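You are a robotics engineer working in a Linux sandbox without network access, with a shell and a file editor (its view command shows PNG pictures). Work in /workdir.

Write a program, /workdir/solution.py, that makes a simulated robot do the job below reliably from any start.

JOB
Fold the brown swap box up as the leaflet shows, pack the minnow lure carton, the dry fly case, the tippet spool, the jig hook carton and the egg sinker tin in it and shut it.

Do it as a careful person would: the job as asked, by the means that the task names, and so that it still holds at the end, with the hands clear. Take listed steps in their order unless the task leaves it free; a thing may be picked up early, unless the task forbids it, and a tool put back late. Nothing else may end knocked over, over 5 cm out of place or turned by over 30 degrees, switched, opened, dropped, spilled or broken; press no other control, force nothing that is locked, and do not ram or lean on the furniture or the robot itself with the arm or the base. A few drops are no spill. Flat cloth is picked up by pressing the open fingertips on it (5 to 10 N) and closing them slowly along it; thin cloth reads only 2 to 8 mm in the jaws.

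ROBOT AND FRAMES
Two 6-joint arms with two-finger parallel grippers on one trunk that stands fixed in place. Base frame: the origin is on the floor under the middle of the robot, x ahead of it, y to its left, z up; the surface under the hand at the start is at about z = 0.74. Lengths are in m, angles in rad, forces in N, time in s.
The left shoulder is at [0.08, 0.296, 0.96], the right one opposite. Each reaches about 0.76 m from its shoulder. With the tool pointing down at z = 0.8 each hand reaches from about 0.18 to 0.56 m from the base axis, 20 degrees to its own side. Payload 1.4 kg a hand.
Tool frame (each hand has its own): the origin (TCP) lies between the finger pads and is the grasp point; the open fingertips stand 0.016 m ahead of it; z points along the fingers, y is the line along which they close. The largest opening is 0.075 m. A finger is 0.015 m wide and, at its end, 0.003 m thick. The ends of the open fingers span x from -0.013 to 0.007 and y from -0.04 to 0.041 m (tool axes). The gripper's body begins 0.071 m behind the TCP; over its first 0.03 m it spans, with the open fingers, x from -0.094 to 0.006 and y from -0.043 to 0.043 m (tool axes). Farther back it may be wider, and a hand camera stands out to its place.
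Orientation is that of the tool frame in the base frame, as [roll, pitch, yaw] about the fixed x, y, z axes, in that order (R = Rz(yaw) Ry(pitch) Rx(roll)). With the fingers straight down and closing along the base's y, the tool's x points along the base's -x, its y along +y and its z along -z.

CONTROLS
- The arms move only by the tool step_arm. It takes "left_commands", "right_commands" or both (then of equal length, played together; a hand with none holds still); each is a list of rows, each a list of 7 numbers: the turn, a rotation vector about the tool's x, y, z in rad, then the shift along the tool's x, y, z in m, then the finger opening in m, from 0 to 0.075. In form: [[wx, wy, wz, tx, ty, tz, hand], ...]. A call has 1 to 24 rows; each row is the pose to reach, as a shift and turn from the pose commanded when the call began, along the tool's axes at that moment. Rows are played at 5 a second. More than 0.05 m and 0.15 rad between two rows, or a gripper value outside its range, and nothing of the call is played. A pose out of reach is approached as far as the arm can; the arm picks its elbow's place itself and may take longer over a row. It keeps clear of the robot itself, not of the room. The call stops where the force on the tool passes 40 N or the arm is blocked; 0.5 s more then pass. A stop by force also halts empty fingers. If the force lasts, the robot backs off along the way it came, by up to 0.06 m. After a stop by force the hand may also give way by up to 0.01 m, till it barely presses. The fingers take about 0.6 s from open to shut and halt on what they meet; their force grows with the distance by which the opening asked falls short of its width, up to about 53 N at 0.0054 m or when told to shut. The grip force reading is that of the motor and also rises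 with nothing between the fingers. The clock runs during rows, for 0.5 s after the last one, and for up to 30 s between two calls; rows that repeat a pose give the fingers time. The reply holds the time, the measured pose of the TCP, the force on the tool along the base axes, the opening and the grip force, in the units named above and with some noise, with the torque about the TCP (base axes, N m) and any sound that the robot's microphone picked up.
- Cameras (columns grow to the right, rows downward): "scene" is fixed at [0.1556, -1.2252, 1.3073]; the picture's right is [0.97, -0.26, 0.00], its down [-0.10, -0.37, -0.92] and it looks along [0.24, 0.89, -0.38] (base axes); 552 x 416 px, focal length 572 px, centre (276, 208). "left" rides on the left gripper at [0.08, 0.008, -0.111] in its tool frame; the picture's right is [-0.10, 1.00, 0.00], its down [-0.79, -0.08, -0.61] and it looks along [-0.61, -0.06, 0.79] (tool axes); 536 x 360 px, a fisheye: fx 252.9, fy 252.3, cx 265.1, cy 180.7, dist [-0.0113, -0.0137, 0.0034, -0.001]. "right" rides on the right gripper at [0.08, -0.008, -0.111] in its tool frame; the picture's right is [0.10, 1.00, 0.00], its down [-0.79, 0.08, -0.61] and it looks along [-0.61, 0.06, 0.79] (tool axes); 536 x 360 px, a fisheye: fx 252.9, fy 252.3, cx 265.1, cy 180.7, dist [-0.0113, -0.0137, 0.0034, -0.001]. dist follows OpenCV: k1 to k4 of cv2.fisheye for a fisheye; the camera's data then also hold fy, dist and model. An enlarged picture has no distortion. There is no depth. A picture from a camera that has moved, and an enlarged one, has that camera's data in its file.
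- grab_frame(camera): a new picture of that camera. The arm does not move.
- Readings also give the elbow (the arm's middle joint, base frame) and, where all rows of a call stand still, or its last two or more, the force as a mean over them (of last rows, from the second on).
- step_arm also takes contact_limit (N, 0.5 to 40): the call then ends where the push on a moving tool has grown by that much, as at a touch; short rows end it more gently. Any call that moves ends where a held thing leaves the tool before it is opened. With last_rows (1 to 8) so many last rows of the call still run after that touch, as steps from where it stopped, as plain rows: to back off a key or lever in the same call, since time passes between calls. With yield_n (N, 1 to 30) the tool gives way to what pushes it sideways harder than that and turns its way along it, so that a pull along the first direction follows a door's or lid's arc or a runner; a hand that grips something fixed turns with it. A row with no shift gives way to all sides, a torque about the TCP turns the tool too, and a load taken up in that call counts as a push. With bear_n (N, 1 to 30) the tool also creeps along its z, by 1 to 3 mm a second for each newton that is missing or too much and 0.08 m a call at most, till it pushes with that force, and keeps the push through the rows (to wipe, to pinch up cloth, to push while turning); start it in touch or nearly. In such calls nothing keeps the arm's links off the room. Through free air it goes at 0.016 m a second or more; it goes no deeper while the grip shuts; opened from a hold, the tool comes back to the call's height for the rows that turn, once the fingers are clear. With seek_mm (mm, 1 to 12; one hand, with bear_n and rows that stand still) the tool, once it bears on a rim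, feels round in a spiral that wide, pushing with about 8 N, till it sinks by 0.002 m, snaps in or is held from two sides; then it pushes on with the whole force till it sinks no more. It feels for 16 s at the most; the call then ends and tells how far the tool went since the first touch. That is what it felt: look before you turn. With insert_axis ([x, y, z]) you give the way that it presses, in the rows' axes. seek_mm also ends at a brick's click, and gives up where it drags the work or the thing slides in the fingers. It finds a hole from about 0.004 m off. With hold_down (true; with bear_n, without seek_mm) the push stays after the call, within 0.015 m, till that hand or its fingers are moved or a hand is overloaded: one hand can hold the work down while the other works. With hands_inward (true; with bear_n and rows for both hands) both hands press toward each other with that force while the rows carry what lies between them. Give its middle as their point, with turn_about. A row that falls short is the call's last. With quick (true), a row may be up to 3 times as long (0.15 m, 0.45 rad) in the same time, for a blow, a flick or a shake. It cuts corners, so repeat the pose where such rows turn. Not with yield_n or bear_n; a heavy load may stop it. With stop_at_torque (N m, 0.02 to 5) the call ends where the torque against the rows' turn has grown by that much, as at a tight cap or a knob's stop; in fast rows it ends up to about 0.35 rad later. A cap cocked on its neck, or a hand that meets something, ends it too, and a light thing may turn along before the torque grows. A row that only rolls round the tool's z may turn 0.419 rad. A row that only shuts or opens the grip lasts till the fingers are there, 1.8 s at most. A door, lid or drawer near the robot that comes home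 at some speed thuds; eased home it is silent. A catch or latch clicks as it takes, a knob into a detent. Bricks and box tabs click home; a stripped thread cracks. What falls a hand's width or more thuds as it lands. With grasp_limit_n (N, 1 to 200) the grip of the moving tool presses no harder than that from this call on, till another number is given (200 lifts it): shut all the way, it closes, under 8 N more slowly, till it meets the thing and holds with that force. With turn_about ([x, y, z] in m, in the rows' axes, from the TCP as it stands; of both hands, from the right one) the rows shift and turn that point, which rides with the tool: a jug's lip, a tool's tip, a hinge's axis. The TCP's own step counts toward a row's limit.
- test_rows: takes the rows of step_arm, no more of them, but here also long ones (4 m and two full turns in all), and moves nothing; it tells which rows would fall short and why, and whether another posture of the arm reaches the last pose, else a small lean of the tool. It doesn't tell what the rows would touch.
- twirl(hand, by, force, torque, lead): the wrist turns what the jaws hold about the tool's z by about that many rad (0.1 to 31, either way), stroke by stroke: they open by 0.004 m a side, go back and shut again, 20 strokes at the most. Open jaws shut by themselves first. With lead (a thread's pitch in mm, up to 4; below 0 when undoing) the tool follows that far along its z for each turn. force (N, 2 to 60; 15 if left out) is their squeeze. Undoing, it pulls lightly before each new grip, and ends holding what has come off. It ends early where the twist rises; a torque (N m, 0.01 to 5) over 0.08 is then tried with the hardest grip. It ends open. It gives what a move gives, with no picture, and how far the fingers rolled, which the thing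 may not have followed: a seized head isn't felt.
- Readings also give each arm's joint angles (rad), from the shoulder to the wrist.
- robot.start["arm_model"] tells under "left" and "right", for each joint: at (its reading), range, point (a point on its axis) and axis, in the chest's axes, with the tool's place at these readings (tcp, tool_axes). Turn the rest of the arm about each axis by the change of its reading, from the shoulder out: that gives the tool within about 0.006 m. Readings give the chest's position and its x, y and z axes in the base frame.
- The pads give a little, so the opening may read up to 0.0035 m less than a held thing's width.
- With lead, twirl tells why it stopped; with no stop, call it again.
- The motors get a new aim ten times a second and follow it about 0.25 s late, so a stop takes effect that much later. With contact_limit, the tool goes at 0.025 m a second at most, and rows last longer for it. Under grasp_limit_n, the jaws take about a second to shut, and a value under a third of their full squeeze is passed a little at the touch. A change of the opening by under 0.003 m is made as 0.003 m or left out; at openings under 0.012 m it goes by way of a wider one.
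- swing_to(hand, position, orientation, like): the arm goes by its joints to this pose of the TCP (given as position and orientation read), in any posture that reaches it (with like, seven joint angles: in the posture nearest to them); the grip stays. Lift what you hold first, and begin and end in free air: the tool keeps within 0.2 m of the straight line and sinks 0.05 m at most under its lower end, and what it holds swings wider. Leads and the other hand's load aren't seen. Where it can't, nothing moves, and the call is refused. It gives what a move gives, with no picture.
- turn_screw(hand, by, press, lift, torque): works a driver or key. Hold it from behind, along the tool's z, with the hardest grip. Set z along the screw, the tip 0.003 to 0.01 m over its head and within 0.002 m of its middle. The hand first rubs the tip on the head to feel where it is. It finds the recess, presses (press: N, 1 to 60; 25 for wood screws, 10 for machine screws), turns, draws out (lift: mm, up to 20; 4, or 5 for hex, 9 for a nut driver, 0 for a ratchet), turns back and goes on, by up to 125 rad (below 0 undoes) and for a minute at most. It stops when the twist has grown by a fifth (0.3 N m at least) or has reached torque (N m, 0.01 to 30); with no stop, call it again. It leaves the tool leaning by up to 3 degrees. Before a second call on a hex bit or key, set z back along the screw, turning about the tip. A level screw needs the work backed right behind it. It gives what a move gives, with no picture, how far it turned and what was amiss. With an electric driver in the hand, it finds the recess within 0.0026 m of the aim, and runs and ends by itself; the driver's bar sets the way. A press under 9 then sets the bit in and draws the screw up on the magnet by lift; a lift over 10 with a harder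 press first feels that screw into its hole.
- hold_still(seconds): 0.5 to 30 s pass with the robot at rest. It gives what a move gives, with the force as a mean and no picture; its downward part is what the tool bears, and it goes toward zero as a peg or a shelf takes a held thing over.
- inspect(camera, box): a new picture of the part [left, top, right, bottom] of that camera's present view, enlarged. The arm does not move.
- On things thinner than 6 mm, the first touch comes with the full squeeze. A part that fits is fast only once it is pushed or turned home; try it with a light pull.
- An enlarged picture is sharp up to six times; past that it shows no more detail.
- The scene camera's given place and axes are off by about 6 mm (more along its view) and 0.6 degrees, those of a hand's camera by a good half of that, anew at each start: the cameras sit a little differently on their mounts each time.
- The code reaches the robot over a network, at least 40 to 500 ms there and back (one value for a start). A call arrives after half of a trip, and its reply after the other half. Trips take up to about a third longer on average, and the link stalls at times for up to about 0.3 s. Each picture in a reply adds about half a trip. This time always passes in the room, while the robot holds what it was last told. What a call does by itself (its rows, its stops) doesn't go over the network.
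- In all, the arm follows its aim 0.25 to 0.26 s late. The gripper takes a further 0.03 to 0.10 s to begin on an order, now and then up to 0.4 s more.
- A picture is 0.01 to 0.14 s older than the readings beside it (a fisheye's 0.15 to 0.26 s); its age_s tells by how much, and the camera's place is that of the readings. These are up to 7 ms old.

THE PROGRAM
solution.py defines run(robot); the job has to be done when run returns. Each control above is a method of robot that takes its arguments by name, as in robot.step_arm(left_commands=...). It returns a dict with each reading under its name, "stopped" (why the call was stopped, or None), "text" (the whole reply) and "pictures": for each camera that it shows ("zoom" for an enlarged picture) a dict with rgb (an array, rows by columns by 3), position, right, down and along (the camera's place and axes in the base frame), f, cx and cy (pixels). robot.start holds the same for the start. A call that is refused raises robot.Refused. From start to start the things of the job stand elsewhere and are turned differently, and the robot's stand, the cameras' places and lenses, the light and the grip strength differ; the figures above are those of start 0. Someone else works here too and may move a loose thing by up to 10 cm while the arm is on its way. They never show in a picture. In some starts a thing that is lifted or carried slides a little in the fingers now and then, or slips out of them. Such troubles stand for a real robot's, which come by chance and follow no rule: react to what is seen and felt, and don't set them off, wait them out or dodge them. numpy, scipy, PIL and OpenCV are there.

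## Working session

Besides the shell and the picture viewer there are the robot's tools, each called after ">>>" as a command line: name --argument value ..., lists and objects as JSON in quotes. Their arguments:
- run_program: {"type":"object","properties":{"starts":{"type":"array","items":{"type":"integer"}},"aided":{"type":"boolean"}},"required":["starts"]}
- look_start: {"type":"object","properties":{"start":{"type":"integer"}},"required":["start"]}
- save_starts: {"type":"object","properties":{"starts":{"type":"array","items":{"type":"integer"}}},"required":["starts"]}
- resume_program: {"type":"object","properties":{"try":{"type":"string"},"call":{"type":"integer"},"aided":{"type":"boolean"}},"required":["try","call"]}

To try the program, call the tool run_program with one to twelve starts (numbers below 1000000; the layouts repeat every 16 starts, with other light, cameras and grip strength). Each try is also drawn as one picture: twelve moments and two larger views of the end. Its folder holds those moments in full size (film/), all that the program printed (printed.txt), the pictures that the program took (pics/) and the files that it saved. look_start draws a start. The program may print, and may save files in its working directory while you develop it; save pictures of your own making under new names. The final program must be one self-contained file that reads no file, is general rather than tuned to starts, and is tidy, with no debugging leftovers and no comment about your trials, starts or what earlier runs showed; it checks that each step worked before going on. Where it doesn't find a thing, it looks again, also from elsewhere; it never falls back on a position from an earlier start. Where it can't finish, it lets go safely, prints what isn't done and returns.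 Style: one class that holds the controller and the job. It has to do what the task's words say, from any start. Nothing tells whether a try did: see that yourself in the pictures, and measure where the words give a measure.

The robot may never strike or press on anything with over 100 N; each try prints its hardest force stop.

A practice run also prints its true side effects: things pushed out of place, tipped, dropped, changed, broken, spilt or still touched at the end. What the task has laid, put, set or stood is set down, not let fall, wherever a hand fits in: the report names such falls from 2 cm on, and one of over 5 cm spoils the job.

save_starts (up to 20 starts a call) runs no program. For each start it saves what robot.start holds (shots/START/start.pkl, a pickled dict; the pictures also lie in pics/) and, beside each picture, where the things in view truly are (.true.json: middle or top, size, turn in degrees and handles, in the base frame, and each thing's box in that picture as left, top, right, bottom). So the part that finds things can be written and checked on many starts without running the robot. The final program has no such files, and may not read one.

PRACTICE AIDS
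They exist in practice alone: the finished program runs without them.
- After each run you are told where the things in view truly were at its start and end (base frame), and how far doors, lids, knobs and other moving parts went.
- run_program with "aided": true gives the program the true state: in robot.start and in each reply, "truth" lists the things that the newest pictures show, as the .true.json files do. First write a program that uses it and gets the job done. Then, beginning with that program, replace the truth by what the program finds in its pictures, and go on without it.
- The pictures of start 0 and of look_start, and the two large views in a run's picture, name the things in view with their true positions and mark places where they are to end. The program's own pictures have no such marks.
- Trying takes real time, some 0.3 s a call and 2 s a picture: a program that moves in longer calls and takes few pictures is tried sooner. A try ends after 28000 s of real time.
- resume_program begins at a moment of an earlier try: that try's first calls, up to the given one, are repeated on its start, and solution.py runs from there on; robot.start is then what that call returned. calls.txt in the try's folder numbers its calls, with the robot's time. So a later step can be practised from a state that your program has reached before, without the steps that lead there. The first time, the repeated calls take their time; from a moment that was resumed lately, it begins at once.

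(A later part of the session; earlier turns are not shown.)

>>> run_program --starts '[54,57,59,60,63,65,66,69,70,71,73,78]' --aided true

```text
start 54: the program ran to its end; ended at 1520 s after 776 calls; force stops 0; side effects: none; picture: runs/063_start54/film.png
truly, at the start (base frame, m): brown swap box middle [0.45, -0.14, 0.741], turned -180.0 degrees; minnow lure carton middle [0.559, 0.173, 0.76], turned -91.0 degrees; brown swap box inside top [0.45, -0.142, 0.743], turned -180.0 degrees; dry fly case middle [0.474, 0.213, 0.757], turned -91.0 degrees; tippet spool middle [0.317, 0.251, 0.757], turned -160.0 degrees; jig hook carton middle [0.473, 0.121, 0.757], turned -91.0 degrees; egg sinker tin middle [0.552, 0.266, 0.758], turned 179.0 degrees; brown swap box right side middle [0.327, -0.14, 0.741], turned to 0.0 degrees (shut 90.0, open 0.0); brown swap box right front ear middle [0.327, -0.035, 0.741], turned to -0.0 degrees (shut 90.0, open 0.0); brown swap box front wall middle [0.45, -0.037, 0.741], turned to -0.0 degrees (shut 90.0, open 0.0); brown swap box wall top middle [0.45, -0.012, 0.741], turned to -0.0 degrees (shut 90.0, open 0.0); brown swap box right back ear middle [0.327, -0.243, 0.741], turned to 0.0 degrees (shut 90.0, open 0.0); brown swap box inner wall middle [0.45, 0.012, 0.741], turned to 0.0 degrees (shut 90.0, open 0.0); brown swap box back wall middle [0.45, -0.244, 0.741], turned to -0.0 degrees (shut 90.0, open 0.0); brown swap box right lid wing middle [0.337, -0.344, 0.741], turned to 0.0 degrees (shut 90.0, open 0.0); brown swap box left side middle [0.573, -0.14, 0.741], turned to 0.0 degrees (shut 90.0, open 0.0)
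truly, at the end (base frame, m): brown swap box middle [0.413, -0.079, 0.741], turned -177.0 degrees; brown swap box inside top [0.413, -0.081, 0.743], turned -177.0 degrees; brown swap box right back ear middle [0.34, -0.161, 0.763], turned to 89.3 degrees (shut 90.0, open 0.0); swap goods board middle [0.454, 0.174, 0.744], turned -91.0 degrees; brown swap box back wall middle [0.417, -0.162, 0.763], turned to 87.0 degrees (shut 90.0, open 0.0); brown swap box right lid wing middle [0.316, -0.088, 0.768], turned to 87.6 degrees (shut 90.0, open 0.0); brown swap box lid middle [0.413, -0.086, 0.785], turned to 92.9 degrees (shut 90.0, open 0.0); brown swap box right side middle [0.312, -0.084, 0.763], turned to 90.1 degrees (shut 90.0, open 0.0)
truly, parts that move: brown swap box right side turns from 90 (shut) to 0 (open) degrees: 0 at the start, 0 to 141.2 on the way, 90.1 at the end; brown swap box right front ear turns from 90 (shut) to 0 (open) degrees: -0 at the start, -14.3 to 158.1 on the way, 89.6 at the end; brown swap box front wall turns from 90 (shut) to 0 (open) degrees: -0 at the start, -0.5 to 91.1 on the way, 89.4 at the end; brown swap box wall top turns from 90 (shut) to 0 (open) degrees: -0 at the start, -0 to 97.3 on the way, 83.2 at the end; brown swap box right back ear turns from 90 (shut) to 0 (open) degrees: 0 at the start, -14.3 to 152.1 on the way, 89.3 at the end; brown swap box inner wall turns from 90 (shut) to 0 (open) degrees: 0 at the start, 0 to 107.1 on the way, 95.8 at the end; brown swap box back wall turns from 90 (shut) to 0 (open) degrees: -0 at the start, -0.2 to 90.6 on the way, 87 at the end; brown swap box right lid wing turns from 90 (shut) to 0 (open) degrees: 0 at the start, -0.4 to 147.1 on the way, 87.6 at the end

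start 57: the program ran to its end; ended at 1599 s after 847 calls; force stops 1, the hardest at 42 N; side effects: none; picture: runs/063_start57/film.png
truly, at the start (base frame, m): brown swap box middle [0.35, -0.24, 0.741], turned -180.0 degrees; minnow lure carton middle [0.462, 0.062, 0.76], turned -98.0 degrees; brown swap box inside top [0.35, -0.242, 0.743], turned -180.0 degrees; dry fly case middle [0.383, 0.114, 0.757], turned -98.0 degrees; tippet spool middle [0.227, 0.169, 0.756], turned 90.0 degrees; jig hook carton middle [0.371, 0.023, 0.757], turned -98.0 degrees; egg sinker tin middle [0.216, 0.003, 0.758], turned 136.0 degrees; brown swap box front wall middle [0.35, -0.137, 0.741], turned to -0.0 degrees (shut 90.0, open 0.0); brown swap box wall top middle [0.35, -0.112, 0.741], turned to -0.0 degrees (shut 90.0, open 0.0); swap goods board middle [0.358, 0.077, 0.744], turned -98.0 degrees; brown swap box inner wall middle [0.35, -0.088, 0.741], turned to 0.0 degrees (shut 90.0, open 0.0); brown swap box right side middle [0.227, -0.24, 0.741], turned to 0.0 degrees (shut 90.0, open 0.0); brown swap box right front ear middle [0.227, -0.135, 0.741], turned to -0.0 degrees (shut 90.0, open 0.0); brown swap box left side middle [0.473, -0.24, 0.741], turned to 0.0 degrees (shut 90.0, open 0.0); brown swap box left front ear middle [0.473, -0.135, 0.741], turned to -0.0 degrees (shut 90.0, open 0.0); brown swap box back wall middle [0.35, -0.344, 0.741], turned to -0.0 degrees (shut 90.0, open 0.0)
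truly, at the end (base frame, m): brown swap box middle [0.401, -0.204, 0.741], turned 163.0 degrees; brown swap box inside top [0.401, -0.206, 0.743], turned 163.0 degrees; brown swap box back wall middle [0.376, -0.283, 0.763], turned to 87.0 degrees (shut 90.0, open 0.0); brown swap box right back ear middle [0.304, -0.256, 0.763], turned to 89.3 degrees (shut 90.0, open 0.0); brown swap box lid middle [0.399, -0.211, 0.785], turned to 92.9 degrees (shut 90.0, open 0.0); brown swap box right lid wing middle [0.307, -0.179, 0.768], turned to 87.4 degrees (shut 90.0, open 0.0); brown swap box right side middle [0.304, -0.174, 0.763], turned to 89.3 degrees (shut 90.0, open 0.0); brown swap box left lid wing middle [0.493, -0.238, 0.768], turned to 87.8 degrees (shut 90.0, open 0.0); brown swap box left side middle [0.498, -0.235, 0.763], turned to 89.1 degrees (shut 90.0, open 0.0); brown swap box wall top middle [0.425, -0.129, 0.785], turned to 81.2 degrees (shut 90.0, open 0.0); brown swap box lid flap middle [0.422, -0.137, 0.767], turned to 86.5 degrees (shut 90.0, open 0.0); brown swap box inner wall middle [0.424, -0.133, 0.764], turned to 97.7 degrees (shut 90.0, open 0.0); brown swap box right front ear middle [0.353, -0.107, 0.763], turned to 89.5 degrees (shut 90.0, open 0.0); brown swap box front wall middle [0.426, -0.126, 0.763], turned to 89.4 degrees (shut 90.0, open 0.0); swap goods board middle [0.358, 0.077, 0.744], turned -98.0 degrees; brown swap box left front ear middle [0.496, -0.152, 0.763], turned to 89.5 degrees (shut 90.0, open 0.0)
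truly, parts that move: brown swap box front wall turns from 90 (shut) to 0 (open) degrees: -0 at the start, -1.3 to 91.2 on the way, 89.4 at the end; brown swap box wall top turns from 90 (shut) to 0 (open) degrees: -0 at the start, -0.1 to 96.5 on the way, 81.2 at the end; brown swap box inner wall turns from 90 (shut) to 0 (open) degrees: 0 at the start, 0 to 106.5 on the way, 97.7 at the end; brown swap box right side turns from 90 (shut) to 0 (open) degrees: 0 at the start, 0 to 139.7 on the way, 89.3 at the end; brown swap box right front ear turns from 90 (shut) to 0 (open) degrees: -0 at the start, -11.1 to 154.9 on the way, 89.5 at the end; brown swap box left side turns from 90 (shut) to 0 (open) degrees: 0 at the start, 0 to 141.4 on the way, 89.1 at the end; brown swap box left front ear turns from 90 (shut) to 0 (open) degrees: -0 at the start, -14.7 to 153.6 on the way, 89.5 at the end; brown swap box back wall turns from 90 (shut) to 0 (open) degrees: -0 at the start, -0 to 90.7 on the way, 87 at the end

start 59: the program ran to its end; ended at 1457 s after 743 calls; force stops 0; side effects: none; picture: runs/063_start59/film.png
truly, at the start (base frame, m): brown swap box middle [0.4, -0.19, 0.741], turned -180.0 degrees; minnow lure carton middle [0.505, 0.13, 0.76], turned -90.0 degrees; brown swap box inside top [0.4, -0.192, 0.743], turned -180.0 degrees; dry fly case middle [0.42, 0.17, 0.757], turned -90.0 degrees; tippet spool middle [0.506, 0.03, 0.756], turned -71.0 degrees; jig hook carton middle [0.42, 0.078, 0.757], turned -90.0 degrees; egg sinker tin middle [0.351, 0.072, 0.758], turned -84.0 degrees; swap goods board middle [0.4, 0.13, 0.744], turned -90.0 degrees; brown swap box back wall middle [0.4, -0.294, 0.741],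 turned to -0.0 degrees (shut 90.0, open 0.0); brown swap box right side middle [0.277, -0.19, 0.741], turned to 0.0 degrees (shut 90.0, open 0.0); brown swap box right back ear middle [0.277, -0.293, 0.741], turned to 0.0 degrees (shut 90.0, open 0.0); brown swap box front wall middle [0.4, -0.087, 0.741], turned to -0.0 degrees (shut 90.0, open 0.0); brown swap box left side middle [0.523, -0.19, 0.741], turned to 0.0 degrees (shut 90.0, open 0.0); brown swap box left back ear middle [0.523, -0.293, 0.741], turned to 0.0 degrees (shut 90.0, open 0.0); brown swap box wall top middle [0.4, -0.062, 0.741], turned to -0.0 degrees (shut 90.0, open 0.0); brown swap box lid middle [0.4, -0.392, 0.741], turned to 0.0 degrees (shut 90.0, open 0.0)
truly, at the end (base frame, m): brown swap box middle [0.411, -0.155, 0.741], turned 169.0 degrees; brown swap box inside top [0.411, -0.157, 0.743], turned 169.0 degrees; brown swap box right back ear middle [0.321, -0.218, 0.763], turned to 89.3 degrees (shut 90.0, open 0.0); brown swap box back wall middle [0.396, -0.236, 0.763], turned to 87.0 degrees (shut 90.0, open 0.0); brown swap box lid middle [0.41, -0.162, 0.784], turned to 93.0 degrees (shut 90.0, open 0.0); swap goods board middle [0.4, 0.13, 0.744], turned -90.0 degrees; brown swap box right lid wing middle [0.315, -0.141, 0.768], turned to 87.4 degrees (shut 90.0, open 0.0); brown swap box right side middle [0.311, -0.136, 0.763], turned to 89.5 degrees (shut 90.0, open 0.0); brown swap box left side middle [0.512, -0.174, 0.763], turned to 89.1 degrees (shut 90.0, open 0.0); brown swap box wall top middle [0.426, -0.078, 0.785], turned to 80.3 degrees (shut 90.0, open 0.0); brown swap box lid flap middle [0.424, -0.086, 0.767], turned to 86.4 degrees (shut 90.0, open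 0.0)
truly, parts that move: brown swap box back wall turns from 90 (shut) to 0 (open) degrees: -0 at the start, -0.3 to 90.6 on the way, 87 at the end; brown swap box right side turns from 90 (shut) to 0 (open) degrees: 0 at the start, 0 to 138.9 on the way, 89.5 at the end; brown swap box right back ear turns from 90 (shut) to 0 (open) degrees: 0 at the start, -9.5 to 152.2 on the way, 89.3 at the end; brown swap box front wall turns from 90 (shut) to 0 (open) degrees: -0 at the start, -0.1 to 90.9 on the way, 89.4 at the end; brown swap box left side turns from 90 (shut) to 0 (open) degrees: 0 at the start, 0 to 144.2 on the way, 89.1 at the end; brown swap box left back ear turns from 90 (shut) to 0 (open) degrees: 0 at the start, -22.8 to 151.1 on the way, 89.3 at the end; brown swap box wall top turns from 90 (shut) to 0 (open) degrees: -0 at the start, -0 to 96.4 on the way, 80.3 at the end; brown swap box lid turns from 90 (shut) to 0 (open) degrees: 0 at the start, -0.3 to 93 on the way, 93 at the end

start 60: the program ran to its end; ended at 1332 s after 632 calls; force stops 1, the hardest at 40 N; side effects: none; picture: runs/063_start60/film.png
truly, at the start (base frame, m): brown swap box middle [0.5, -0.24, 0.741], turned -180.0 degrees; minnow lure carton middle [0.605, 0.08, 0.76], turned -90.0 degrees; brown swap box inside top [0.5, -0.242, 0.743], turned -180.0 degrees; dry fly case middle [0.52, 0.12, 0.757], turned -90.0 degrees; tippet spool middle [0.418, 0.174, 0.757], turned -19.0 degrees; jig hook carton middle [0.52, 0.028, 0.757], turned -90.0 degrees; egg sinker tin middle [0.435, 0.091, 0.758], turned -160.0 degrees; brown swap box right front ear middle [0.377, -0.135, 0.741], turned to -0.0 degrees (shut 90.0, open 0.0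); brown swap box right side middle [0.377, -0.24, 0.741], turned to 0.0 degrees (shut 90.0, open 0.0); brown swap box front wall middle [0.5, -0.137, 0.741], turned to -0.0 degrees (shut 90.0, open 0.0); brown swap box wall top middle [0.5, -0.112, 0.741], turned to -0.0 degrees (shut 90.0, open 0.0); brown swap box right back ear middle [0.377, -0.343, 0.741], turned to 0.0 degrees (shut 90.0, open 0.0); brown swap box inner wall middle [0.5, -0.088, 0.741], turned to 0.0 degrees (shut 90.0, open 0.0); brown swap box back wall middle [0.5, -0.344, 0.741], turned to -0.0 degrees (shut 90.0, open 0.0); swap goods board middle [0.5, 0.08, 0.744], turned -90.0 degrees; brown swap box right lid wing middle [0.387, -0.444, 0.741], turned to 0.0 degrees (shut 90.0, open 0.0)
truly, at the end (base frame, m): brown swap box middle [0.292, -0.259, 0.741], turned -158.0 degrees; minnow lure carton middle [0.428, -0.215, 0.752], turned -74.0 degrees; brown swap box inside top [0.293, -0.261, 0.743], turned -158.0 degrees; dry fly case middle [0.296, -0.24, 0.752], turned -68.0 degrees; tippet spool middle [0.418, 0.174, 0.757], turned -19.0 degrees; jig hook carton middle [0.52, 0.028, 0.757], turned -90.0 degrees; egg sinker tin middle [0.435, 0.091, 0.758], turned -160.0 degrees; brown swap box lid flap middle [0.36, -0.423, 0.917], turned to 65.2 degrees (shut 90.0, open 0.0); brown swap box right lid wing middle [0.255, -0.424, 0.847], turned to 88.3 degrees (shut 90.0, open 0.0); brown swap box lid middle [0.35, -0.399, 0.836], turned to 21.8 degrees (shut 90.0, open 0.0); brown swap box left lid wing middle [0.435, -0.35, 0.847], turned to 88.1 degrees (shut 90.0, open 0.0); brown swap box right back ear middle [0.25, -0.361, 0.763], turned to 89.0 degrees (shut 90.0, open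 0.0); brown swap box back wall middle [0.329, -0.35, 0.755], turned to 39.7 degrees (shut 90.0, open 0.0); brown swap box left back ear middle [0.393, -0.303, 0.763], turned to 86.7 degrees (shut 90.0, open 0.0); brown swap box right side middle [0.198, -0.298, 0.763], turned to 89.3 degrees (shut 90.0, open 0.0); brown swap box left side middle [0.385, -0.22, 0.763], turned to 90.5 degrees (shut 90.0, open 0.0)
truly, parts that move: brown swap box right front ear turns from 90 (shut) to 0 (open) degrees: -0 at the start, -19.1 to 153.7 on the way, 89.5 at the end; brown swap box right side turns from 90 (shut) to 0 (open) degrees: 0 at the start, 0 to 142.7 on the way, 89.3 at the end; brown swap box front wall turns from 90 (shut) to 0 (open) degrees: -0 at the start, -0.6 to 90.8 on the way, 89.4 at the end; brown swap box wall top turns from 90 (shut) to 0 (open) degrees: -0 at the start, -0 to 97.3 on the way, 82.9 at the end; brown swap box right back ear turns from 90 (shut) to 0 (open) degrees: 0 at the start, -19.1 to 149.6 on the way, 89 at the end; brown swap box inner wall turns from 90 (shut) to 0 (open) degrees: 0 at the start, 0 to 106.1 on the way, 96.1 at the end; brown swap box back wall turns from 90 (shut) to 0 (open) degrees: -0 at the start, -0.1 to 90.6 on the way, 39.7 at the end; brown swap box right lid wing turns from 90 (shut) to 0 (open) degrees: 0 at the start, -0.3 to 147.9 on the way, 88.3 at the end

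start 63: the program ran to its end; ended at 1934 s after 1020 calls; force stops 0; side effects: none; picture: runs/063_start63/film.png
truly, at the start (base frame, m): brown swap box middle [0.4, -0.09, 0.741], turned -180.0 degrees; minnow lure carton middle [0.505, 0.23, 0.76], turned -90.0 degrees; brown swap box inside top [0.4, -0.092, 0.743], turned -180.0 degrees; dry fly case middle [0.42, 0.27, 0.757], turned -90.0 degrees; tippet spool middle [0.49, 0.136, 0.757], turned 102.0 degrees; jig hook carton middle [0.42, 0.178, 0.757], turned -90.0 degrees; egg sinker tin middle [0.339, 0.27, 0.758], turned 23.0 degrees; brown swap box right front ear middle [0.277, 0.015, 0.741], turned to -0.0 degrees (shut 90.0, open 0.0); brown swap box right side middle [0.277, -0.09, 0.741], turned to 0.0 degrees (shut 90.0, open 0.0); brown swap box front wall middle [0.4, 0.013, 0.741], turned to -0.0 degrees (shut 90.0, open 0.0); brown swap box wall top middle [0.4, 0.038, 0.741], turned to -0.0 degrees (shut 90.0, open 0.0); brown swap box right back ear middle [0.277, -0.193, 0.741], turned to 0.0 degrees (shut 90.0, open 0.0); brown swap box inner wall middle [0.4, 0.062, 0.741], turned to 0.0 degrees (shut 90.0, open 0.0); brown swap box back wall middle [0.4, -0.194, 0.741], turned to -0.0 degrees (shut 90.0, open 0.0); swap goods board middle [0.4, 0.23, 0.744], turned -90.0 degrees; brown swap box left front ear middle [0.523, 0.015, 0.741], turned to -0.0 degrees (shut 90.0, open 0.0)
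truly, at the end (base frame, m): brown swap box middle [0.417, -0.085, 0.741], turned -180.0 degrees; brown swap box inside top [0.417, -0.086, 0.743], turned -180.0 degrees; swap goods board middle [0.4, 0.23, 0.744], turned -90.0 degrees; brown swap box right back ear middle [0.34, -0.163, 0.763], turned to 89.3 degrees (shut 90.0, open 0.0); brown swap box back wall middle [0.417, -0.167, 0.763], turned to 86.9 degrees (shut 90.0, open 0.0); brown swap box right lid wing middle [0.319, -0.089, 0.769], turned to 87.3 degrees (shut 90.0, open 0.0); brown swap box lid middle [0.417, -0.092, 0.786], turned to 92.1 degrees (shut 90.0, open 0.0); brown swap box right side middle [0.315, -0.085, 0.763], turned to 89.1 degrees (shut 90.0, open 0.0)
truly, parts that move: brown swap box right front ear turns from 90 (shut) to 0 (open) degrees: -0 at the start, -12.4 to 154.9 on the way, 89.5 at the end; brown swap box right side turns from 90 (shut) to 0 (open) degrees: 0 at the start, 0 to 140.3 on the way, 89.1 at the end; brown swap box front wall turns from 90 (shut) to 0 (open) degrees: -0 at the start, -0.4 to 90.9 on the way, 89.4 at the end; brown swap box wall top turns from 90 (shut) to 0 (open) degrees: -0 at the start, -0 to 98.1 on the way, 82.7 at the end; brown swap box right back ear turns from 90 (shut) to 0 (open) degrees: 0 at the start, -12.4 to 149.7 on the way, 89.3 at the end; brown swap box inner wall turns from 90 (shut) to 0 (open) degrees: 0 at the start, 0 to 108.4 on the way, 96.3 at the end; brown swap box back wall turns from 90 (shut) to 0 (open) degrees: -0 at the start, -0.2 to 91.5 on the way, 86.9 at the end; brown swap box left front ear turns from 90 (shut) to 0 (open) degrees: -0 at the start, -22.9 to 151.8 on the way, 89.5 at the end

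start 65: the program ran to its end; ended at 1698 s after 989 calls; force stops 1, the hardest at 44 N; side effects: none; picture: runs/063_start65/film.png
truly, at the start (base frame, m): brown swap box middle [0.5, -0.24, 0.741], turned -180.0 degrees; minnow lure carton middle [0.605, 0.08, 0.76], turned -90.0 degrees; brown swap box inside top [0.5, -0.242, 0.743], turned -180.0 degrees; dry fly case middle [0.52, 0.12, 0.757], turned -90.0 degrees; tippet spool middle [0.373, 0.18, 0.756], turned 121.0 degrees; jig hook carton middle [0.52, 0.028, 0.757], turned -90.0 degrees; egg sinker tin middle [0.409, 0.077, 0.758], turned -174.0 degrees; brown swap box right front ear middle [0.377, -0.135, 0.741], turned to -0.0 degrees (shut 90.0, open 0.0); brown swap box right side middle [0.377, -0.24, 0.741], turned to 0.0 degrees (shut 90.0, open 0.0); brown swap box right back ear middle [0.377, -0.343, 0.741], turned to 0.0 degrees (shut 90.0, open 0.0); brown swap box front wall middle [0.5, -0.137, 0.741], turned to -0.0 degrees (shut 90.0, open 0.0); brown swap box wall top middle [0.5, -0.112, 0.741], turned to -0.0 degrees (shut 90.0, open 0.0); brown swap box inner wall middle [0.5, -0.088, 0.741], turned to 0.0 degrees (shut 90.0, open 0.0); brown swap box back wall middle [0.5, -0.344, 0.741], turned to -0.0 degrees (shut 90.0, open 0.0); brown swap box right lid wing middle [0.387, -0.444, 0.741], turned to 0.0 degrees (shut 90.0, open 0.0); swap goods board middle [0.5, 0.08, 0.744], turned -90.0 degrees
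truly, at the end (base frame, m): brown swap box middle [0.39, -0.167, 0.741], turned 173.0 degrees; brown swap box inside top [0.39, -0.169, 0.743], turned 173.0 degrees; brown swap box back wall middle [0.381, -0.249, 0.763], turned to 87.0 degrees (shut 90.0, open 0.0); brown swap box right back ear middle [0.305, -0.236, 0.763], turned to 89.3 degrees (shut 90.0, open 0.0); brown swap box lid middle [0.39, -0.174, 0.785], turned to 92.8 degrees (shut 90.0, open 0.0); brown swap box right lid wing middle [0.293, -0.16, 0.768], turned to 87.6 degrees (shut 90.0, open 0.0); brown swap box right side middle [0.29, -0.156, 0.763], turned to 90.1 degrees (shut 90.0, open 0.0); brown swap box left side middle [0.492, -0.179, 0.763], turned to 89.1 degrees (shut 90.0, open 0.0); brown swap box wall top middle [0.399, -0.089, 0.785], turned to 81.6 degrees (shut 90.0, open 0.0); brown swap box lid flap middle [0.398, -0.097, 0.768], turned to 86.6 degrees (shut 90.0, open 0.0); brown swap box inner wall middle [0.399, -0.093, 0.764], turned to 97.4 degrees (shut 90.0, open 0.0); brown swap box right front ear middle [0.326, -0.081, 0.763], turned to 89.6 degrees (shut 90.0, open 0.0); brown swap box front wall middle [0.4, -0.086, 0.763], turned to 89.4 degrees (shut 90.0, open 0.0)
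truly, parts that move: brown swap box right front ear turns from 90 (shut) to 0 (open) degrees: -0 at the start, -5.9 to 157.2 on the way, 89.6 at the end; brown swap box right side turns from 90 (shut) to 0 (open) degrees: 0 at the start, 0 to 137.2 on the way, 90.1 at the end; brown swap box right back ear turns from 90 (shut) to 0 (open) degrees: 0 at the start, -5.8 to 153.3 on the way, 89.3 at the end; brown swap box front wall turns from 90 (shut) to 0 (open) degrees: -0 at the start, -1.1 to 90.9 on the way, 89.4 at the end; brown swap box wall top turns from 90 (shut) to 0 (open) degrees: -0 at the start, -0 to 97.8 on the way, 81.6 at the end; brown swap box inner wall turns from 90 (shut) to 0 (open) degrees: 0 at the start, 0 to 108.8 on the way, 97.4 at the end; brown swap box back wall turns from 90 (shut) to 0 (open) degrees: -0 at the start, -0.6 to 90.6 on the way, 87 at the end; brown swap box right lid wing turns from 90 (shut) to 0 (open) degrees: 0 at the start, -0.2 to 147.8 on the way, 87.6 at the end

start 66: the program ran to its end; ended at 1711 s after 957 calls; force stops 0; side effects: none; picture: runs/063_start66/film.png
truly, at the start (base frame, m): brown swap box middle [0.35, -0.09, 0.741], turned -180.0 degrees; minnow lure carton middle [0.469, 0.232, 0.76], turned -86.0 degrees; brown swap box inside top [0.35, -0.092, 0.743], turned -180.0 degrees; dry fly case middle [0.382, 0.267, 0.757], turned -86.0 degrees; tippet spool middle [0.298, 0.292, 0.757], turned 106.0 degrees; jig hook carton middle [0.388, 0.175, 0.757], turned -86.0 degrees; egg sinker tin middle [0.462, 0.125, 0.755], turned -76.0 degrees; brown swap box right side middle [0.227, -0.09, 0.741], turned to 0.0 degrees (shut 90.0, open 0.0); brown swap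 box right front ear middle [0.227, 0.015, 0.741], turned to -0.0 degrees (shut 90.0, open 0.0); brown swap box front wall middle [0.35, 0.013, 0.741], turned to -0.0 degrees (shut 90.0, open 0.0); brown swap box wall top middle [0.35, 0.038, 0.741], turned to -0.0 degrees (shut 90.0, open 0.0); brown swap box inner wall middle [0.35, 0.062, 0.741], turned to 0.0 degrees (shut 90.0, open 0.0); brown swap box right back ear middle [0.227, -0.193, 0.741], turned to 0.0 degrees (shut 90.0, open 0.0); brown swap box back wall middle [0.35, -0.194, 0.741], turned to -0.0 degrees (shut 90.0, open 0.0); swap goods board middle [0.364, 0.225, 0.744], turned -86.0 degrees; brown swap box left side middle [0.473, -0.09, 0.741], turned to 0.0 degrees (shut 90.0, open 0.0)
truly, at the end (base frame, m): brown swap box middle [0.41, -0.111, 0.741], turned 168.0 degrees; brown swap box inside top [0.41, -0.113, 0.743], turned 168.0 degrees; swap goods board middle [0.364, 0.225, 0.744], turned -86.0 degrees; brown swap box back wall middle [0.393, -0.192, 0.763], turned to 86.9 degrees (shut 90.0, open 0.0); brown swap box right back ear middle [0.318, -0.173, 0.763], turned to 89.3 degrees (shut 90.0, open 0.0); brown swap box lid middle [0.408, -0.118, 0.786], turned to 92.0 degrees (shut 90.0, open 0.0); brown swap box right lid wing middle [0.313, -0.096, 0.77], turned to 87.3 degrees (shut 90.0, open 0.0); brown swap box right side middle [0.31, -0.091, 0.763], turned to 89.1 degrees (shut 90.0, open 0.0); brown swap box left side middle [0.51, -0.131, 0.763], turned to 89.1 degrees (shut 90.0, open 0.0)
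truly, parts that move: brown swap box right side turns from 90 (shut) to 0 (open) degrees: 0 at the start, 0 to 140.5 on the way, 89.1 at the end; brown swap box right front ear turns from 90 (shut) to 0 (open) degrees: -0 at the start, -12.8 to 156.8 on the way, 89.5 at the end; brown swap box front wall turns from 90 (shut) to 0 (open) degrees: -0 at the start, -0.2 to 90.9 on the way, 89.4 at the end; brown swap box wall top turns from 90 (shut) to 0 (open) degrees: -0 at the start, -0 to 97.9 on the way, 83.1 at the end; brown swap box inner wall turns from 90 (shut) to 0 (open) degrees: 0 at the start, 0 to 108.6 on the way, 95.9 at the end; brown swap box right back ear turns from 90 (shut) to 0 (open) degrees: 0 at the start, -12.8 to 147.8 on the way, 89.3 at the end; brown swap box back wall turns from 90 (shut) to 0 (open) degrees: -0 at the start, -0.1 to 91.5 on the way, 86.9 at the end; brown swap box left side turns from 90 (shut) to 0 (open) degrees: 0 at the start, 0 to 144.9 on the way, 89.1 at the end

start 69: the program ran to its end; ended at 1309 s after 787 calls; force stops 0; side effects: none; picture: runs/063_start69/film.png
truly, at the start (base frame, m): brown swap box middle [0.5, -0.14, 0.741], turned -180.0 degrees; minnow lure carton middle [0.618, 0.172, 0.76], turned -89.0 degrees; brown swap box inside top [0.5, -0.142, 0.743], turned -180.0 degrees; dry fly case middle [0.532, 0.21, 0.757], turned -89.0 degrees; tippet spool middle [0.403, 0.249, 0.757], turned -157.0 degrees; jig hook carton middle [0.534, 0.118, 0.757], turned -89.0 degrees; egg sinker tin middle [0.433, 0.094, 0.758], turned 47.0 degrees; brown swap box right side middle [0.377, -0.14, 0.741], turned to 0.0 degrees (shut 90.0, open 0.0); brown swap box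 right front ear middle [0.377, -0.035, 0.741], turned to -0.0 degrees (shut 90.0, open 0.0); brown swap box right back ear middle [0.377, -0.243, 0.741], turned to 0.0 degrees (shut 90.0, open 0.0); swap goods board middle [0.513, 0.17, 0.744], turned -89.0 degrees; brown swap box front wall middle [0.5, -0.037, 0.741], turned to -0.0 degrees (shut 90.0, open 0.0); brown swap box wall top middle [0.5, -0.012, 0.741], turned to -0.0 degrees (shut 90.0, open 0.0); brown swap box inner wall middle [0.5, 0.012, 0.741], turned to 0.0 degrees (shut 90.0, open 0.0); brown swap box back wall middle [0.5, -0.244, 0.741], turned to -0.0 degrees (shut 90.0, open 0.0); brown swap box right lid wing middle [0.387, -0.344, 0.741], turned to 0.0 degrees (shut 90.0, open 0.0)
truly, at the end (base frame, m): brown swap box middle [0.429, -0.076, 0.741], turned -180.0 degrees; brown swap box inside top [0.429, -0.078, 0.743], turned -180.0 degrees; brown swap box right back ear middle [0.352, -0.155, 0.763], turned to 89.3 degrees (shut 90.0, open 0.0); brown swap box back wall middle [0.429, -0.159, 0.763], turned to 87.0 degrees (shut 90.0, open 0.0); swap goods board middle [0.513, 0.17, 0.744], turned -89.0 degrees; brown swap box right lid wing middle [0.331, -0.081, 0.768], turned to 87.5 degrees (shut 90.0, open 0.0); brown swap box lid middle [0.429, -0.084, 0.785], turned to 92.9 degrees (shut 90.0, open 0.0); brown swap box right side middle [0.327, -0.077, 0.763], turned to 89.7 degrees (shut 90.0, open 0.0)
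truly, parts that move: brown swap box right side turns from 90 (shut) to 0 (open) degrees: 0 at the start, 0 to 138 on the way, 89.7 at the end; brown swap box right front ear turns from 90 (shut) to 0 (open) degrees: -0 at the start, -7.5 to 154.2 on the way, 89.5 at the end; brown swap box right back ear turns from 90 (shut) to 0 (open) degrees: 0 at the start, -7.5 to 159.2 on the way, 89.3 at the end; brown swap box front wall turns from 90 (shut) to 0 (open) degrees: -0 at the start, -0.5 to 91.1 on the way, 89.4 at the end; brown swap box wall top turns from 90 (shut) to 0 (open) degrees: -0 at the start, -0 to 96.9 on the way, 82.9 at the end; brown swap box inner wall turns from 90 (shut) to 0 (open) degrees: 0 at the start, 0 to 106.5 on the way, 96 at the end; brown swap box back wall turns from 90 (shut) to 0 (open) degrees: -0 at the start, -0 to 90.8 on the way, 87 at the end; brown swap box right lid wing turns from 90 (shut) to 0 (open) degrees: 0 at the start, -0.4 to 145.7 on the way, 87.5 at the end

start 70: the program ran to its end; ended at 1385 s after 767 calls; force stops 0; side effects: none; picture: runs/063_start70/film.png
truly, at the start (base frame, m): brown swap box middle [0.45, -0.14, 0.741], turned -180.0 degrees; minnow lure carton middle [0.559, 0.173, 0.76], turned -91.0 degrees; brown swap box inside top [0.45, -0.142, 0.743], turned -180.0 degrees; dry fly case middle [0.474, 0.213, 0.757], turned -91.0 degrees; tippet spool middle [0.317, 0.251, 0.757], turned -160.0 degrees; jig hook carton middle [0.473, 0.121, 0.757], turned -91.0 degrees; egg sinker tin middle [0.552, 0.266, 0.758], turned 179.0 degrees; brown swap box right side middle [0.327, -0.14, 0.741], turned to 0.0 degrees (shut 90.0, open 0.0); brown swap box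 right front ear middle [0.327, -0.035, 0.741], turned to -0.0 degrees (shut 90.0, open 0.0); swap goods board middle [0.454, 0.174, 0.744], turned -91.0 degrees; brown swap box front wall middle [0.45, -0.037, 0.741], turned to -0.0 degrees (shut 90.0, open 0.0); brown swap box right back ear middle [0.327, -0.243, 0.741], turned to 0.0 degrees (shut 90.0, open 0.0); brown swap box wall top middle [0.45, -0.012, 0.741], turned to -0.0 degrees (shut 90.0, open 0.0); brown swap box inner wall middle [0.45, 0.012, 0.741], turned to 0.0 degrees (shut 90.0, open 0.0); brown swap box back wall middle [0.45, -0.244, 0.741], turned to -0.0 degrees (shut 90.0, open 0.0); brown swap box right lid wing middle [0.337, -0.344, 0.741], turned to 0.0 degrees (shut 90.0, open 0.0)
truly, at the end (base frame, m): brown swap box middle [0.414, -0.085, 0.741], turned -179.0 degrees; brown swap box inside top [0.414, -0.087, 0.743], turned -179.0 degrees; brown swap box right back ear middle [0.339, -0.166, 0.763], turned to 89.3 degrees (shut 90.0, open 0.0); swap goods board middle [0.454, 0.174, 0.744], turned -91.0 degrees; brown swap box back wall middle [0.416, -0.168, 0.763], turned to 87.0 degrees (shut 90.0, open 0.0); brown swap box right lid wing middle [0.317, -0.092, 0.768], turned to 87.4 degrees (shut 90.0, open 0.0); brown swap box lid middle [0.414, -0.093, 0.785], turned to 92.8 degrees (shut 90.0, open 0.0); brown swap box right side middle [0.313, -0.088, 0.763], turned to 89.6 degrees (shut 90.0, open 0.0)
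truly, parts that move: brown swap box right side turns from 90 (shut) to 0 (open) degrees: 0 at the start, 0 to 140.7 on the way, 89.6 at the end; brown swap box right front ear turns from 90 (shut) to 0 (open) degrees: -0 at the start, -13.2 to 158.5 on the way, 89.5 at the end; brown swap box front wall turns from 90 (shut) to 0 (open) degrees: -0 at the start, -0.9 to 91.1 on the way, 89.4 at the end; brown swap box right back ear turns from 90 (shut) to 0 (open) degrees: 0 at the start, -13.2 to 151.5 on the way, 89.3 at the end; brown swap box wall top turns from 90 (shut) to 0 (open) degrees: -0 at the start, -0 to 97.4 on the way, 81.5 at the end; brown swap box inner wall turns from 90 (shut) to 0 (open) degrees: 0 at the start, 0 to 106.3 on the way, 97.4 at the end; brown swap box back wall turns from 90 (shut) to 0 (open) degrees: -0 at the start, -0 to 90.6 on the way, 87 at the end; brown swap box right lid wing turns from 90 (shut) to 0 (open) degrees: 0 at the start, -0.1 to 147.2 on the way, 87.4 at the end

start 71: the program ran to its end; ended at 1445 s after 802 calls; force stops 0; side effects: none; picture: runs/063_start71/film.png
truly, at the start (base frame, m): brown swap box middle [0.35, -0.24, 0.741], turned -180.0 degrees; minnow lure carton middle [0.454, 0.071, 0.76], turned -95.0 degrees; brown swap box inside top [0.35, -0.242, 0.743], turned -180.0 degrees; dry fly case middle [0.372, 0.118, 0.757], turned -95.0 degrees; tippet spool middle [0.208, 0.151, 0.756], turned -29.0 degrees; jig hook carton middle [0.365, 0.027, 0.757], turned -95.0 degrees; egg sinker tin middle [0.294, -0.01, 0.758], turned 167.0 degrees; swap goods board middle [0.349, 0.08, 0.744], turned -95.0 degrees; brown swap box front wall middle [0.35,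 -0.137, 0.741], turned to -0.0 degrees (shut 90.0, open 0.0); brown swap box wall top middle [0.35, -0.112, 0.741], turned to -0.0 degrees (shut 90.0, open 0.0); brown swap box left side middle [0.473, -0.24, 0.741], turned to 0.0 degrees (shut 90.0, open 0.0); brown swap box inner wall middle [0.35, -0.088, 0.741], turned to 0.0 degrees (shut 90.0, open 0.0); brown swap box left front ear middle [0.473, -0.135, 0.741], turned to -0.0 degrees (shut 90.0, open 0.0); brown swap box back wall middle [0.35, -0.344, 0.741], turned to -0.0 degrees (shut 90.0, open 0.0); brown swap box right side middle [0.227, -0.24, 0.741], turned to 0.0 degrees (shut 90.0, open 0.0); brown swap box right front ear middle [0.227, -0.135, 0.741], turned to -0.0 degrees (shut 90.0, open 0.0)
truly, at the end (base frame, m): brown swap box middle [0.388, -0.165, 0.741], turned 170.0 degrees; brown swap box inside top [0.387, -0.167, 0.743], turned 170.0 degrees; brown swap box back wall middle [0.374, -0.247, 0.763], turned to 87.0 degrees (shut 90.0, open 0.0); brown swap box right back ear middle [0.298, -0.23, 0.763], turned to 89.3 degrees (shut 90.0, open 0.0); brown swap box lid middle [0.386, -0.172, 0.785], turned to 92.9 degrees (shut 90.0, open 0.0); brown swap box right lid wing middle [0.29, -0.153, 0.768], turned to 87.5 degrees (shut 90.0, open 0.0); brown swap box right side middle [0.287, -0.148, 0.763], turned to 89.1 degrees (shut 90.0, open 0.0); brown swap box left side middle [0.488, -0.183, 0.763], turned to 89.1 degrees (shut 90.0, open 0.0); swap goods board middle [0.349, 0.08, 0.744], turned -95.0 degrees; box leaflet middle [0.65, -0.261, 0.873], turned -97.0 degrees; brown swap box wall top middle [0.401, -0.088, 0.785], turned to 79.8 degrees (shut 90.0, open 0.0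); brown swap box lid flap middle [0.399, -0.096, 0.767], turned to 86.6 degrees (shut 90.0, open 0.0); brown swap box inner wall middle [0.4, -0.092, 0.765], turned to 99.1 degrees (shut 90.0, open 0.0); brown swap box right front ear middle [0.327, -0.075, 0.763], turned to 89.5 degrees (shut 90.0, open 0.0); brown swap box front wall middle [0.401, -0.085, 0.763], turned to 89.4 degrees (shut 90.0, open 0.0)
truly, parts that move: brown swap box front wall turns from 90 (shut) to 0 (open) degrees: -0 at the start, -1.8 to 91.1 on the way, 89.4 at the end; brown swap box wall top turns from 90 (shut) to 0 (open) degrees: -0 at the start, -0.3 to 96.7 on the way, 79.8 at the end; brown swap box left side turns from 90 (shut) to 0 (open) degrees: 0 at the start, 0 to 142 on the way, 89.1 at the end; brown swap box inner wall turns from 90 (shut) to 0 (open) degrees: 0 at the start, -0.1 to 110.4 on the way, 99.1 at the end; brown swap box left front ear turns from 90 (shut) to 0 (open) degrees: -0 at the start, -16.9 to 154 on the way, 89.5 at the end; brown swap box back wall turns from 90 (shut) to 0 (open) degrees: -0 at the start, -0.1 to 90.6 on the way, 87 at the end; brown swap box right side turns from 90 (shut) to 0 (open) degrees: 0 at the start, 0 to 140.8 on the way, 89.1 at the end; brown swap box right front ear turns from 90 (shut) to 0 (open) degrees: -0 at the start, -13.4 to 153.9 on the way, 89.5 at the end

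start 73: the program ran to its end; ended at 2140 s after 1048 calls; force stops 2, the hardest at 40 N; side effects: none; picture: runs/063_start73/film.png
truly, at the start (base frame, m): brown swap box middle [0.35, -0.24, 0.741], turned -180.0 degrees; minnow lure carton middle [0.462, 0.062, 0.76], turned -98.0 degrees; brown swap box inside top [0.35, -0.242, 0.743], turned -180.0 degrees; dry fly case middle [0.383, 0.114, 0.757], turned -98.0 degrees; tippet spool middle [0.227, 0.169, 0.756], turned 90.0 degrees; jig hook carton middle [0.371, 0.023, 0.757], turned -98.0 degrees; egg sinker tin middle [0.216, 0.003, 0.758], turned 136.0 degrees; brown swap box front wall middle [0.35, -0.137, 0.741], turned to -0.0 degrees (shut 90.0, open 0.0); brown swap box wall top middle [0.35, -0.112, 0.741], turned to -0.0 degrees (shut 90.0, open 0.0); brown swap box inner wall middle [0.35, -0.088, 0.741], turned to 0.0 degrees (shut 90.0, open 0.0); brown swap box right side middle [0.227, -0.24, 0.741], turned to 0.0 degrees (shut 90.0, open 0.0); brown swap box right front ear middle [0.227, -0.135, 0.741], turned to -0.0 degrees (shut 90.0, open 0.0); brown swap box left side middle [0.473, -0.24, 0.741], turned to 0.0 degrees (shut 90.0, open 0.0); brown swap box back wall middle [0.35, -0.344, 0.741], turned to -0.0 degrees (shut 90.0, open 0.0); brown swap box left front ear middle [0.473, -0.135, 0.741], turned to -0.0 degrees (shut 90.0, open 0.0); brown swap box right back ear middle [0.227, -0.343, 0.741], turned to 0.0 degrees (shut 90.0, open 0.0)
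truly, at the end (base frame, m): brown swap box middle [0.399, -0.201, 0.741], turned 164.0 degrees; brown swap box inside top [0.398, -0.203, 0.743], turned 164.0 degrees; brown swap box back wall middle [0.375, -0.281, 0.763], turned to 87.0 degrees (shut 90.0, open 0.0); brown swap box right back ear middle [0.302, -0.255, 0.763], turned to 89.4 degrees (shut 90.0, open 0.0); brown swap box lid middle [0.397, -0.208, 0.785], turned to 92.8 degrees (shut 90.0, open 0.0); brown swap box right lid wing middle [0.304, -0.178, 0.768], turned to 87.6 degrees (shut 90.0, open 0.0); brown swap box right side middle [0.301, -0.173, 0.763], turned to 89.1 degrees (shut 90.0, open 0.0); brown swap box left lid wing middle [0.491, -0.233, 0.768], turned to 88.4 degrees (shut 90.0, open 0.0); brown swap box left side middle [0.496, -0.23, 0.763], turned to 89.1 degrees (shut 90.0, open 0.0); brown swap box wall top middle [0.421, -0.126, 0.785], turned to 80.0 degrees (shut 90.0, open 0.0); brown swap box lid flap middle [0.418, -0.134, 0.768], turned to 86.6 degrees (shut 90.0, open 0.0); brown swap box inner wall middle [0.419, -0.129, 0.765], turned to 98.9 degrees (shut 90.0, open 0.0); brown swap box right front ear middle [0.349, -0.105, 0.763], turned to 89.5 degrees (shut 90.0, open 0.0); brown swap box front wall middle [0.421, -0.123, 0.763], turned to 89.4 degrees (shut 90.0, open 0.0); swap goods board middle [0.358, 0.077, 0.744], turned -98.0 degrees; brown swap box left front ear middle [0.492, -0.147, 0.763], turned to 89.5 degrees (shut 90.0, open 0.0)
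truly, parts that move: brown swap box front wall turns from 90 (shut) to 0 (open) degrees: -0 at the start, -1.3 to 91 on the way, 89.4 at the end; brown swap box wall top turns from 90 (shut) to 0 (open) degrees: -0 at the start, -0.1 to 97.3 on the way, 80 at the end; brown swap box inner wall turns from 90 (shut) to 0 (open) degrees: 0 at the start, 0 to 108 on the way, 98.9 at the end; brown swap box right side turns from 90 (shut) to 0 (open) degrees: 0 at the start, 0 to 139.2 on the way, 89.1 at the end; brown swap box right front ear turns from 90 (shut) to 0 (open) degrees: -0 at the start, -10.1 to 157.9 on the way, 89.5 at the end; brown swap box left side turns from 90 (shut) to 0 (open) degrees: 0 at the start, 0 to 145.6 on the way, 89.1 at the end; brown swap box back wall turns from 90 (shut) to 0 (open) degrees: -0 at the start, -0.1 to 90.7 on the way, 87 at the end; brown swap box left front ear turns from 90 (shut) to 0 (open) degrees: -0 at the start, -26.8 to 153.7 on the way, 89.5 at the end

start 78: the program ran to its end; ended at 2068 s after 987 calls; force stops 0; side effects: none; picture: runs/063_start78/film.png
truly, at the start (base frame, m): brown swap box middle [0.45, -0.29, 0.741], turned -180.0 degrees; minnow lure carton middle [0.566, 0.007, 0.76], turned -100.0 degrees; brown swap box inside top [0.45, -0.292, 0.743], turned -180.0 degrees; dry fly case middle [0.488, 0.06, 0.757], turned -100.0 degrees; tippet spool middle [0.401, -0.023, 0.757], turned 109.0 degrees; jig hook carton middle [0.473, -0.031, 0.757], turned -100.0 degrees; egg sinker tin middle [0.313, 0.052, 0.755], turned 3.0 degrees; brown swap box right front ear middle [0.327, -0.185, 0.741], turned to -0.0 degrees (shut 90.0, open 0.0); brown swap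 box right side middle [0.327, -0.29, 0.741], turned to 0.0 degrees (shut 90.0, open 0.0); brown swap box front wall middle [0.45, -0.187, 0.741], turned to -0.0 degrees (shut 90.0, open 0.0); brown swap box wall top middle [0.45, -0.162, 0.741], turned to -0.0 degrees (shut 90.0, open 0.0); brown swap box inner wall middle [0.45, -0.138, 0.741], turned to 0.0 degrees (shut 90.0, open 0.0); brown swap box right back ear middle [0.327, -0.393, 0.741], turned to 0.0 degrees (shut 90.0, open 0.0); brown swap box back wall middle [0.45, -0.394, 0.741], turned to -0.0 degrees (shut 90.0, open 0.0); brown swap box left front ear middle [0.573, -0.185, 0.741], turned to -0.0 degrees (shut 90.0, open 0.0); brown swap box left side middle [0.573, -0.29, 0.741], turned to 0.0 degrees (shut 90.0, open 0.0)
truly, at the end (base frame, m): brown swap box middle [0.351, -0.221, 0.741], turned 162.0 degrees; brown swap box inside top [0.35, -0.223, 0.743], turned 162.0 degrees; brown swap box back wall middle [0.326, -0.3, 0.763], turned to 87.0 degrees (shut 90.0, open 0.0); brown swap box right back ear middle [0.254, -0.273, 0.763], turned to 89.4 degrees (shut 90.0, open 0.0); brown swap box lid middle [0.349, -0.228, 0.784], turned to 93.0 degrees (shut 90.0, open 0.0); brown swap box right lid wing middle [0.257, -0.196, 0.768], turned to 87.7 degrees (shut 90.0, open 0.0); brown swap box left side middle [0.448, -0.252, 0.763], turned to 89.1 degrees (shut 90.0, open 0.0); brown swap box right side middle [0.254, -0.19, 0.763], turned to 90.2 degrees (shut 90.0, open 0.0); brown swap box wall top middle [0.375, -0.147, 0.785], turned to 81.6 degrees (shut 90.0, open 0.0); brown swap box lid flap middle [0.372, -0.154, 0.767], turned to 86.4 degrees (shut 90.0, open 0.0); brown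 swap box inner wall middle [0.374, -0.15, 0.764], turned to 97.3 degrees (shut 90.0, open 0.0); brown swap box front wall middle [0.376, -0.143, 0.763], turned to 89.4 degrees (shut 90.0, open 0.0); brown swap box right front ear middle [0.304, -0.124, 0.763], turned to 89.6 degrees (shut 90.0, open 0.0)
truly, parts that move: brown swap box right front ear turns from 90 (shut) to 0 (open) degrees: -0 at the start, -16.7 to 162.7 on the way, 89.6 at the end; brown swap box right side turns from 90 (shut) to 0 (open) degrees: 0 at the start, 0 to 141.9 on the way, 90.2 at the end; brown swap box front wall turns from 90 (shut) to 0 (open) degrees: -0 at the start, -0.9 to 91.1 on the way, 89.4 at the end; brown swap box wall top turns from 90 (shut) to 0 (open) degrees: -0 at the start, -0 to 97.3 on the way, 81.6 at the end; brown swap box inner wall turns from 90 (shut) to 0 (open) degrees: 0 at the start, 0 to 107.3 on the way, 97.3 at the end; brown swap box right back ear turns from 90 (shut) to 0 (open) degrees: 0 at the start, -16.7 to 168.1 on the way, 89.4 at the end; brown swap box back wall turns from 90 (shut) to 0 (open) degrees: -0 at the start, -0.2 to 91 on the way, 87 at the end; brown swap box left front ear turns from 90 (shut) to 0 (open) degrees: -0 at the start, -26.4 to 154 on the way, 89.5 at the end
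```

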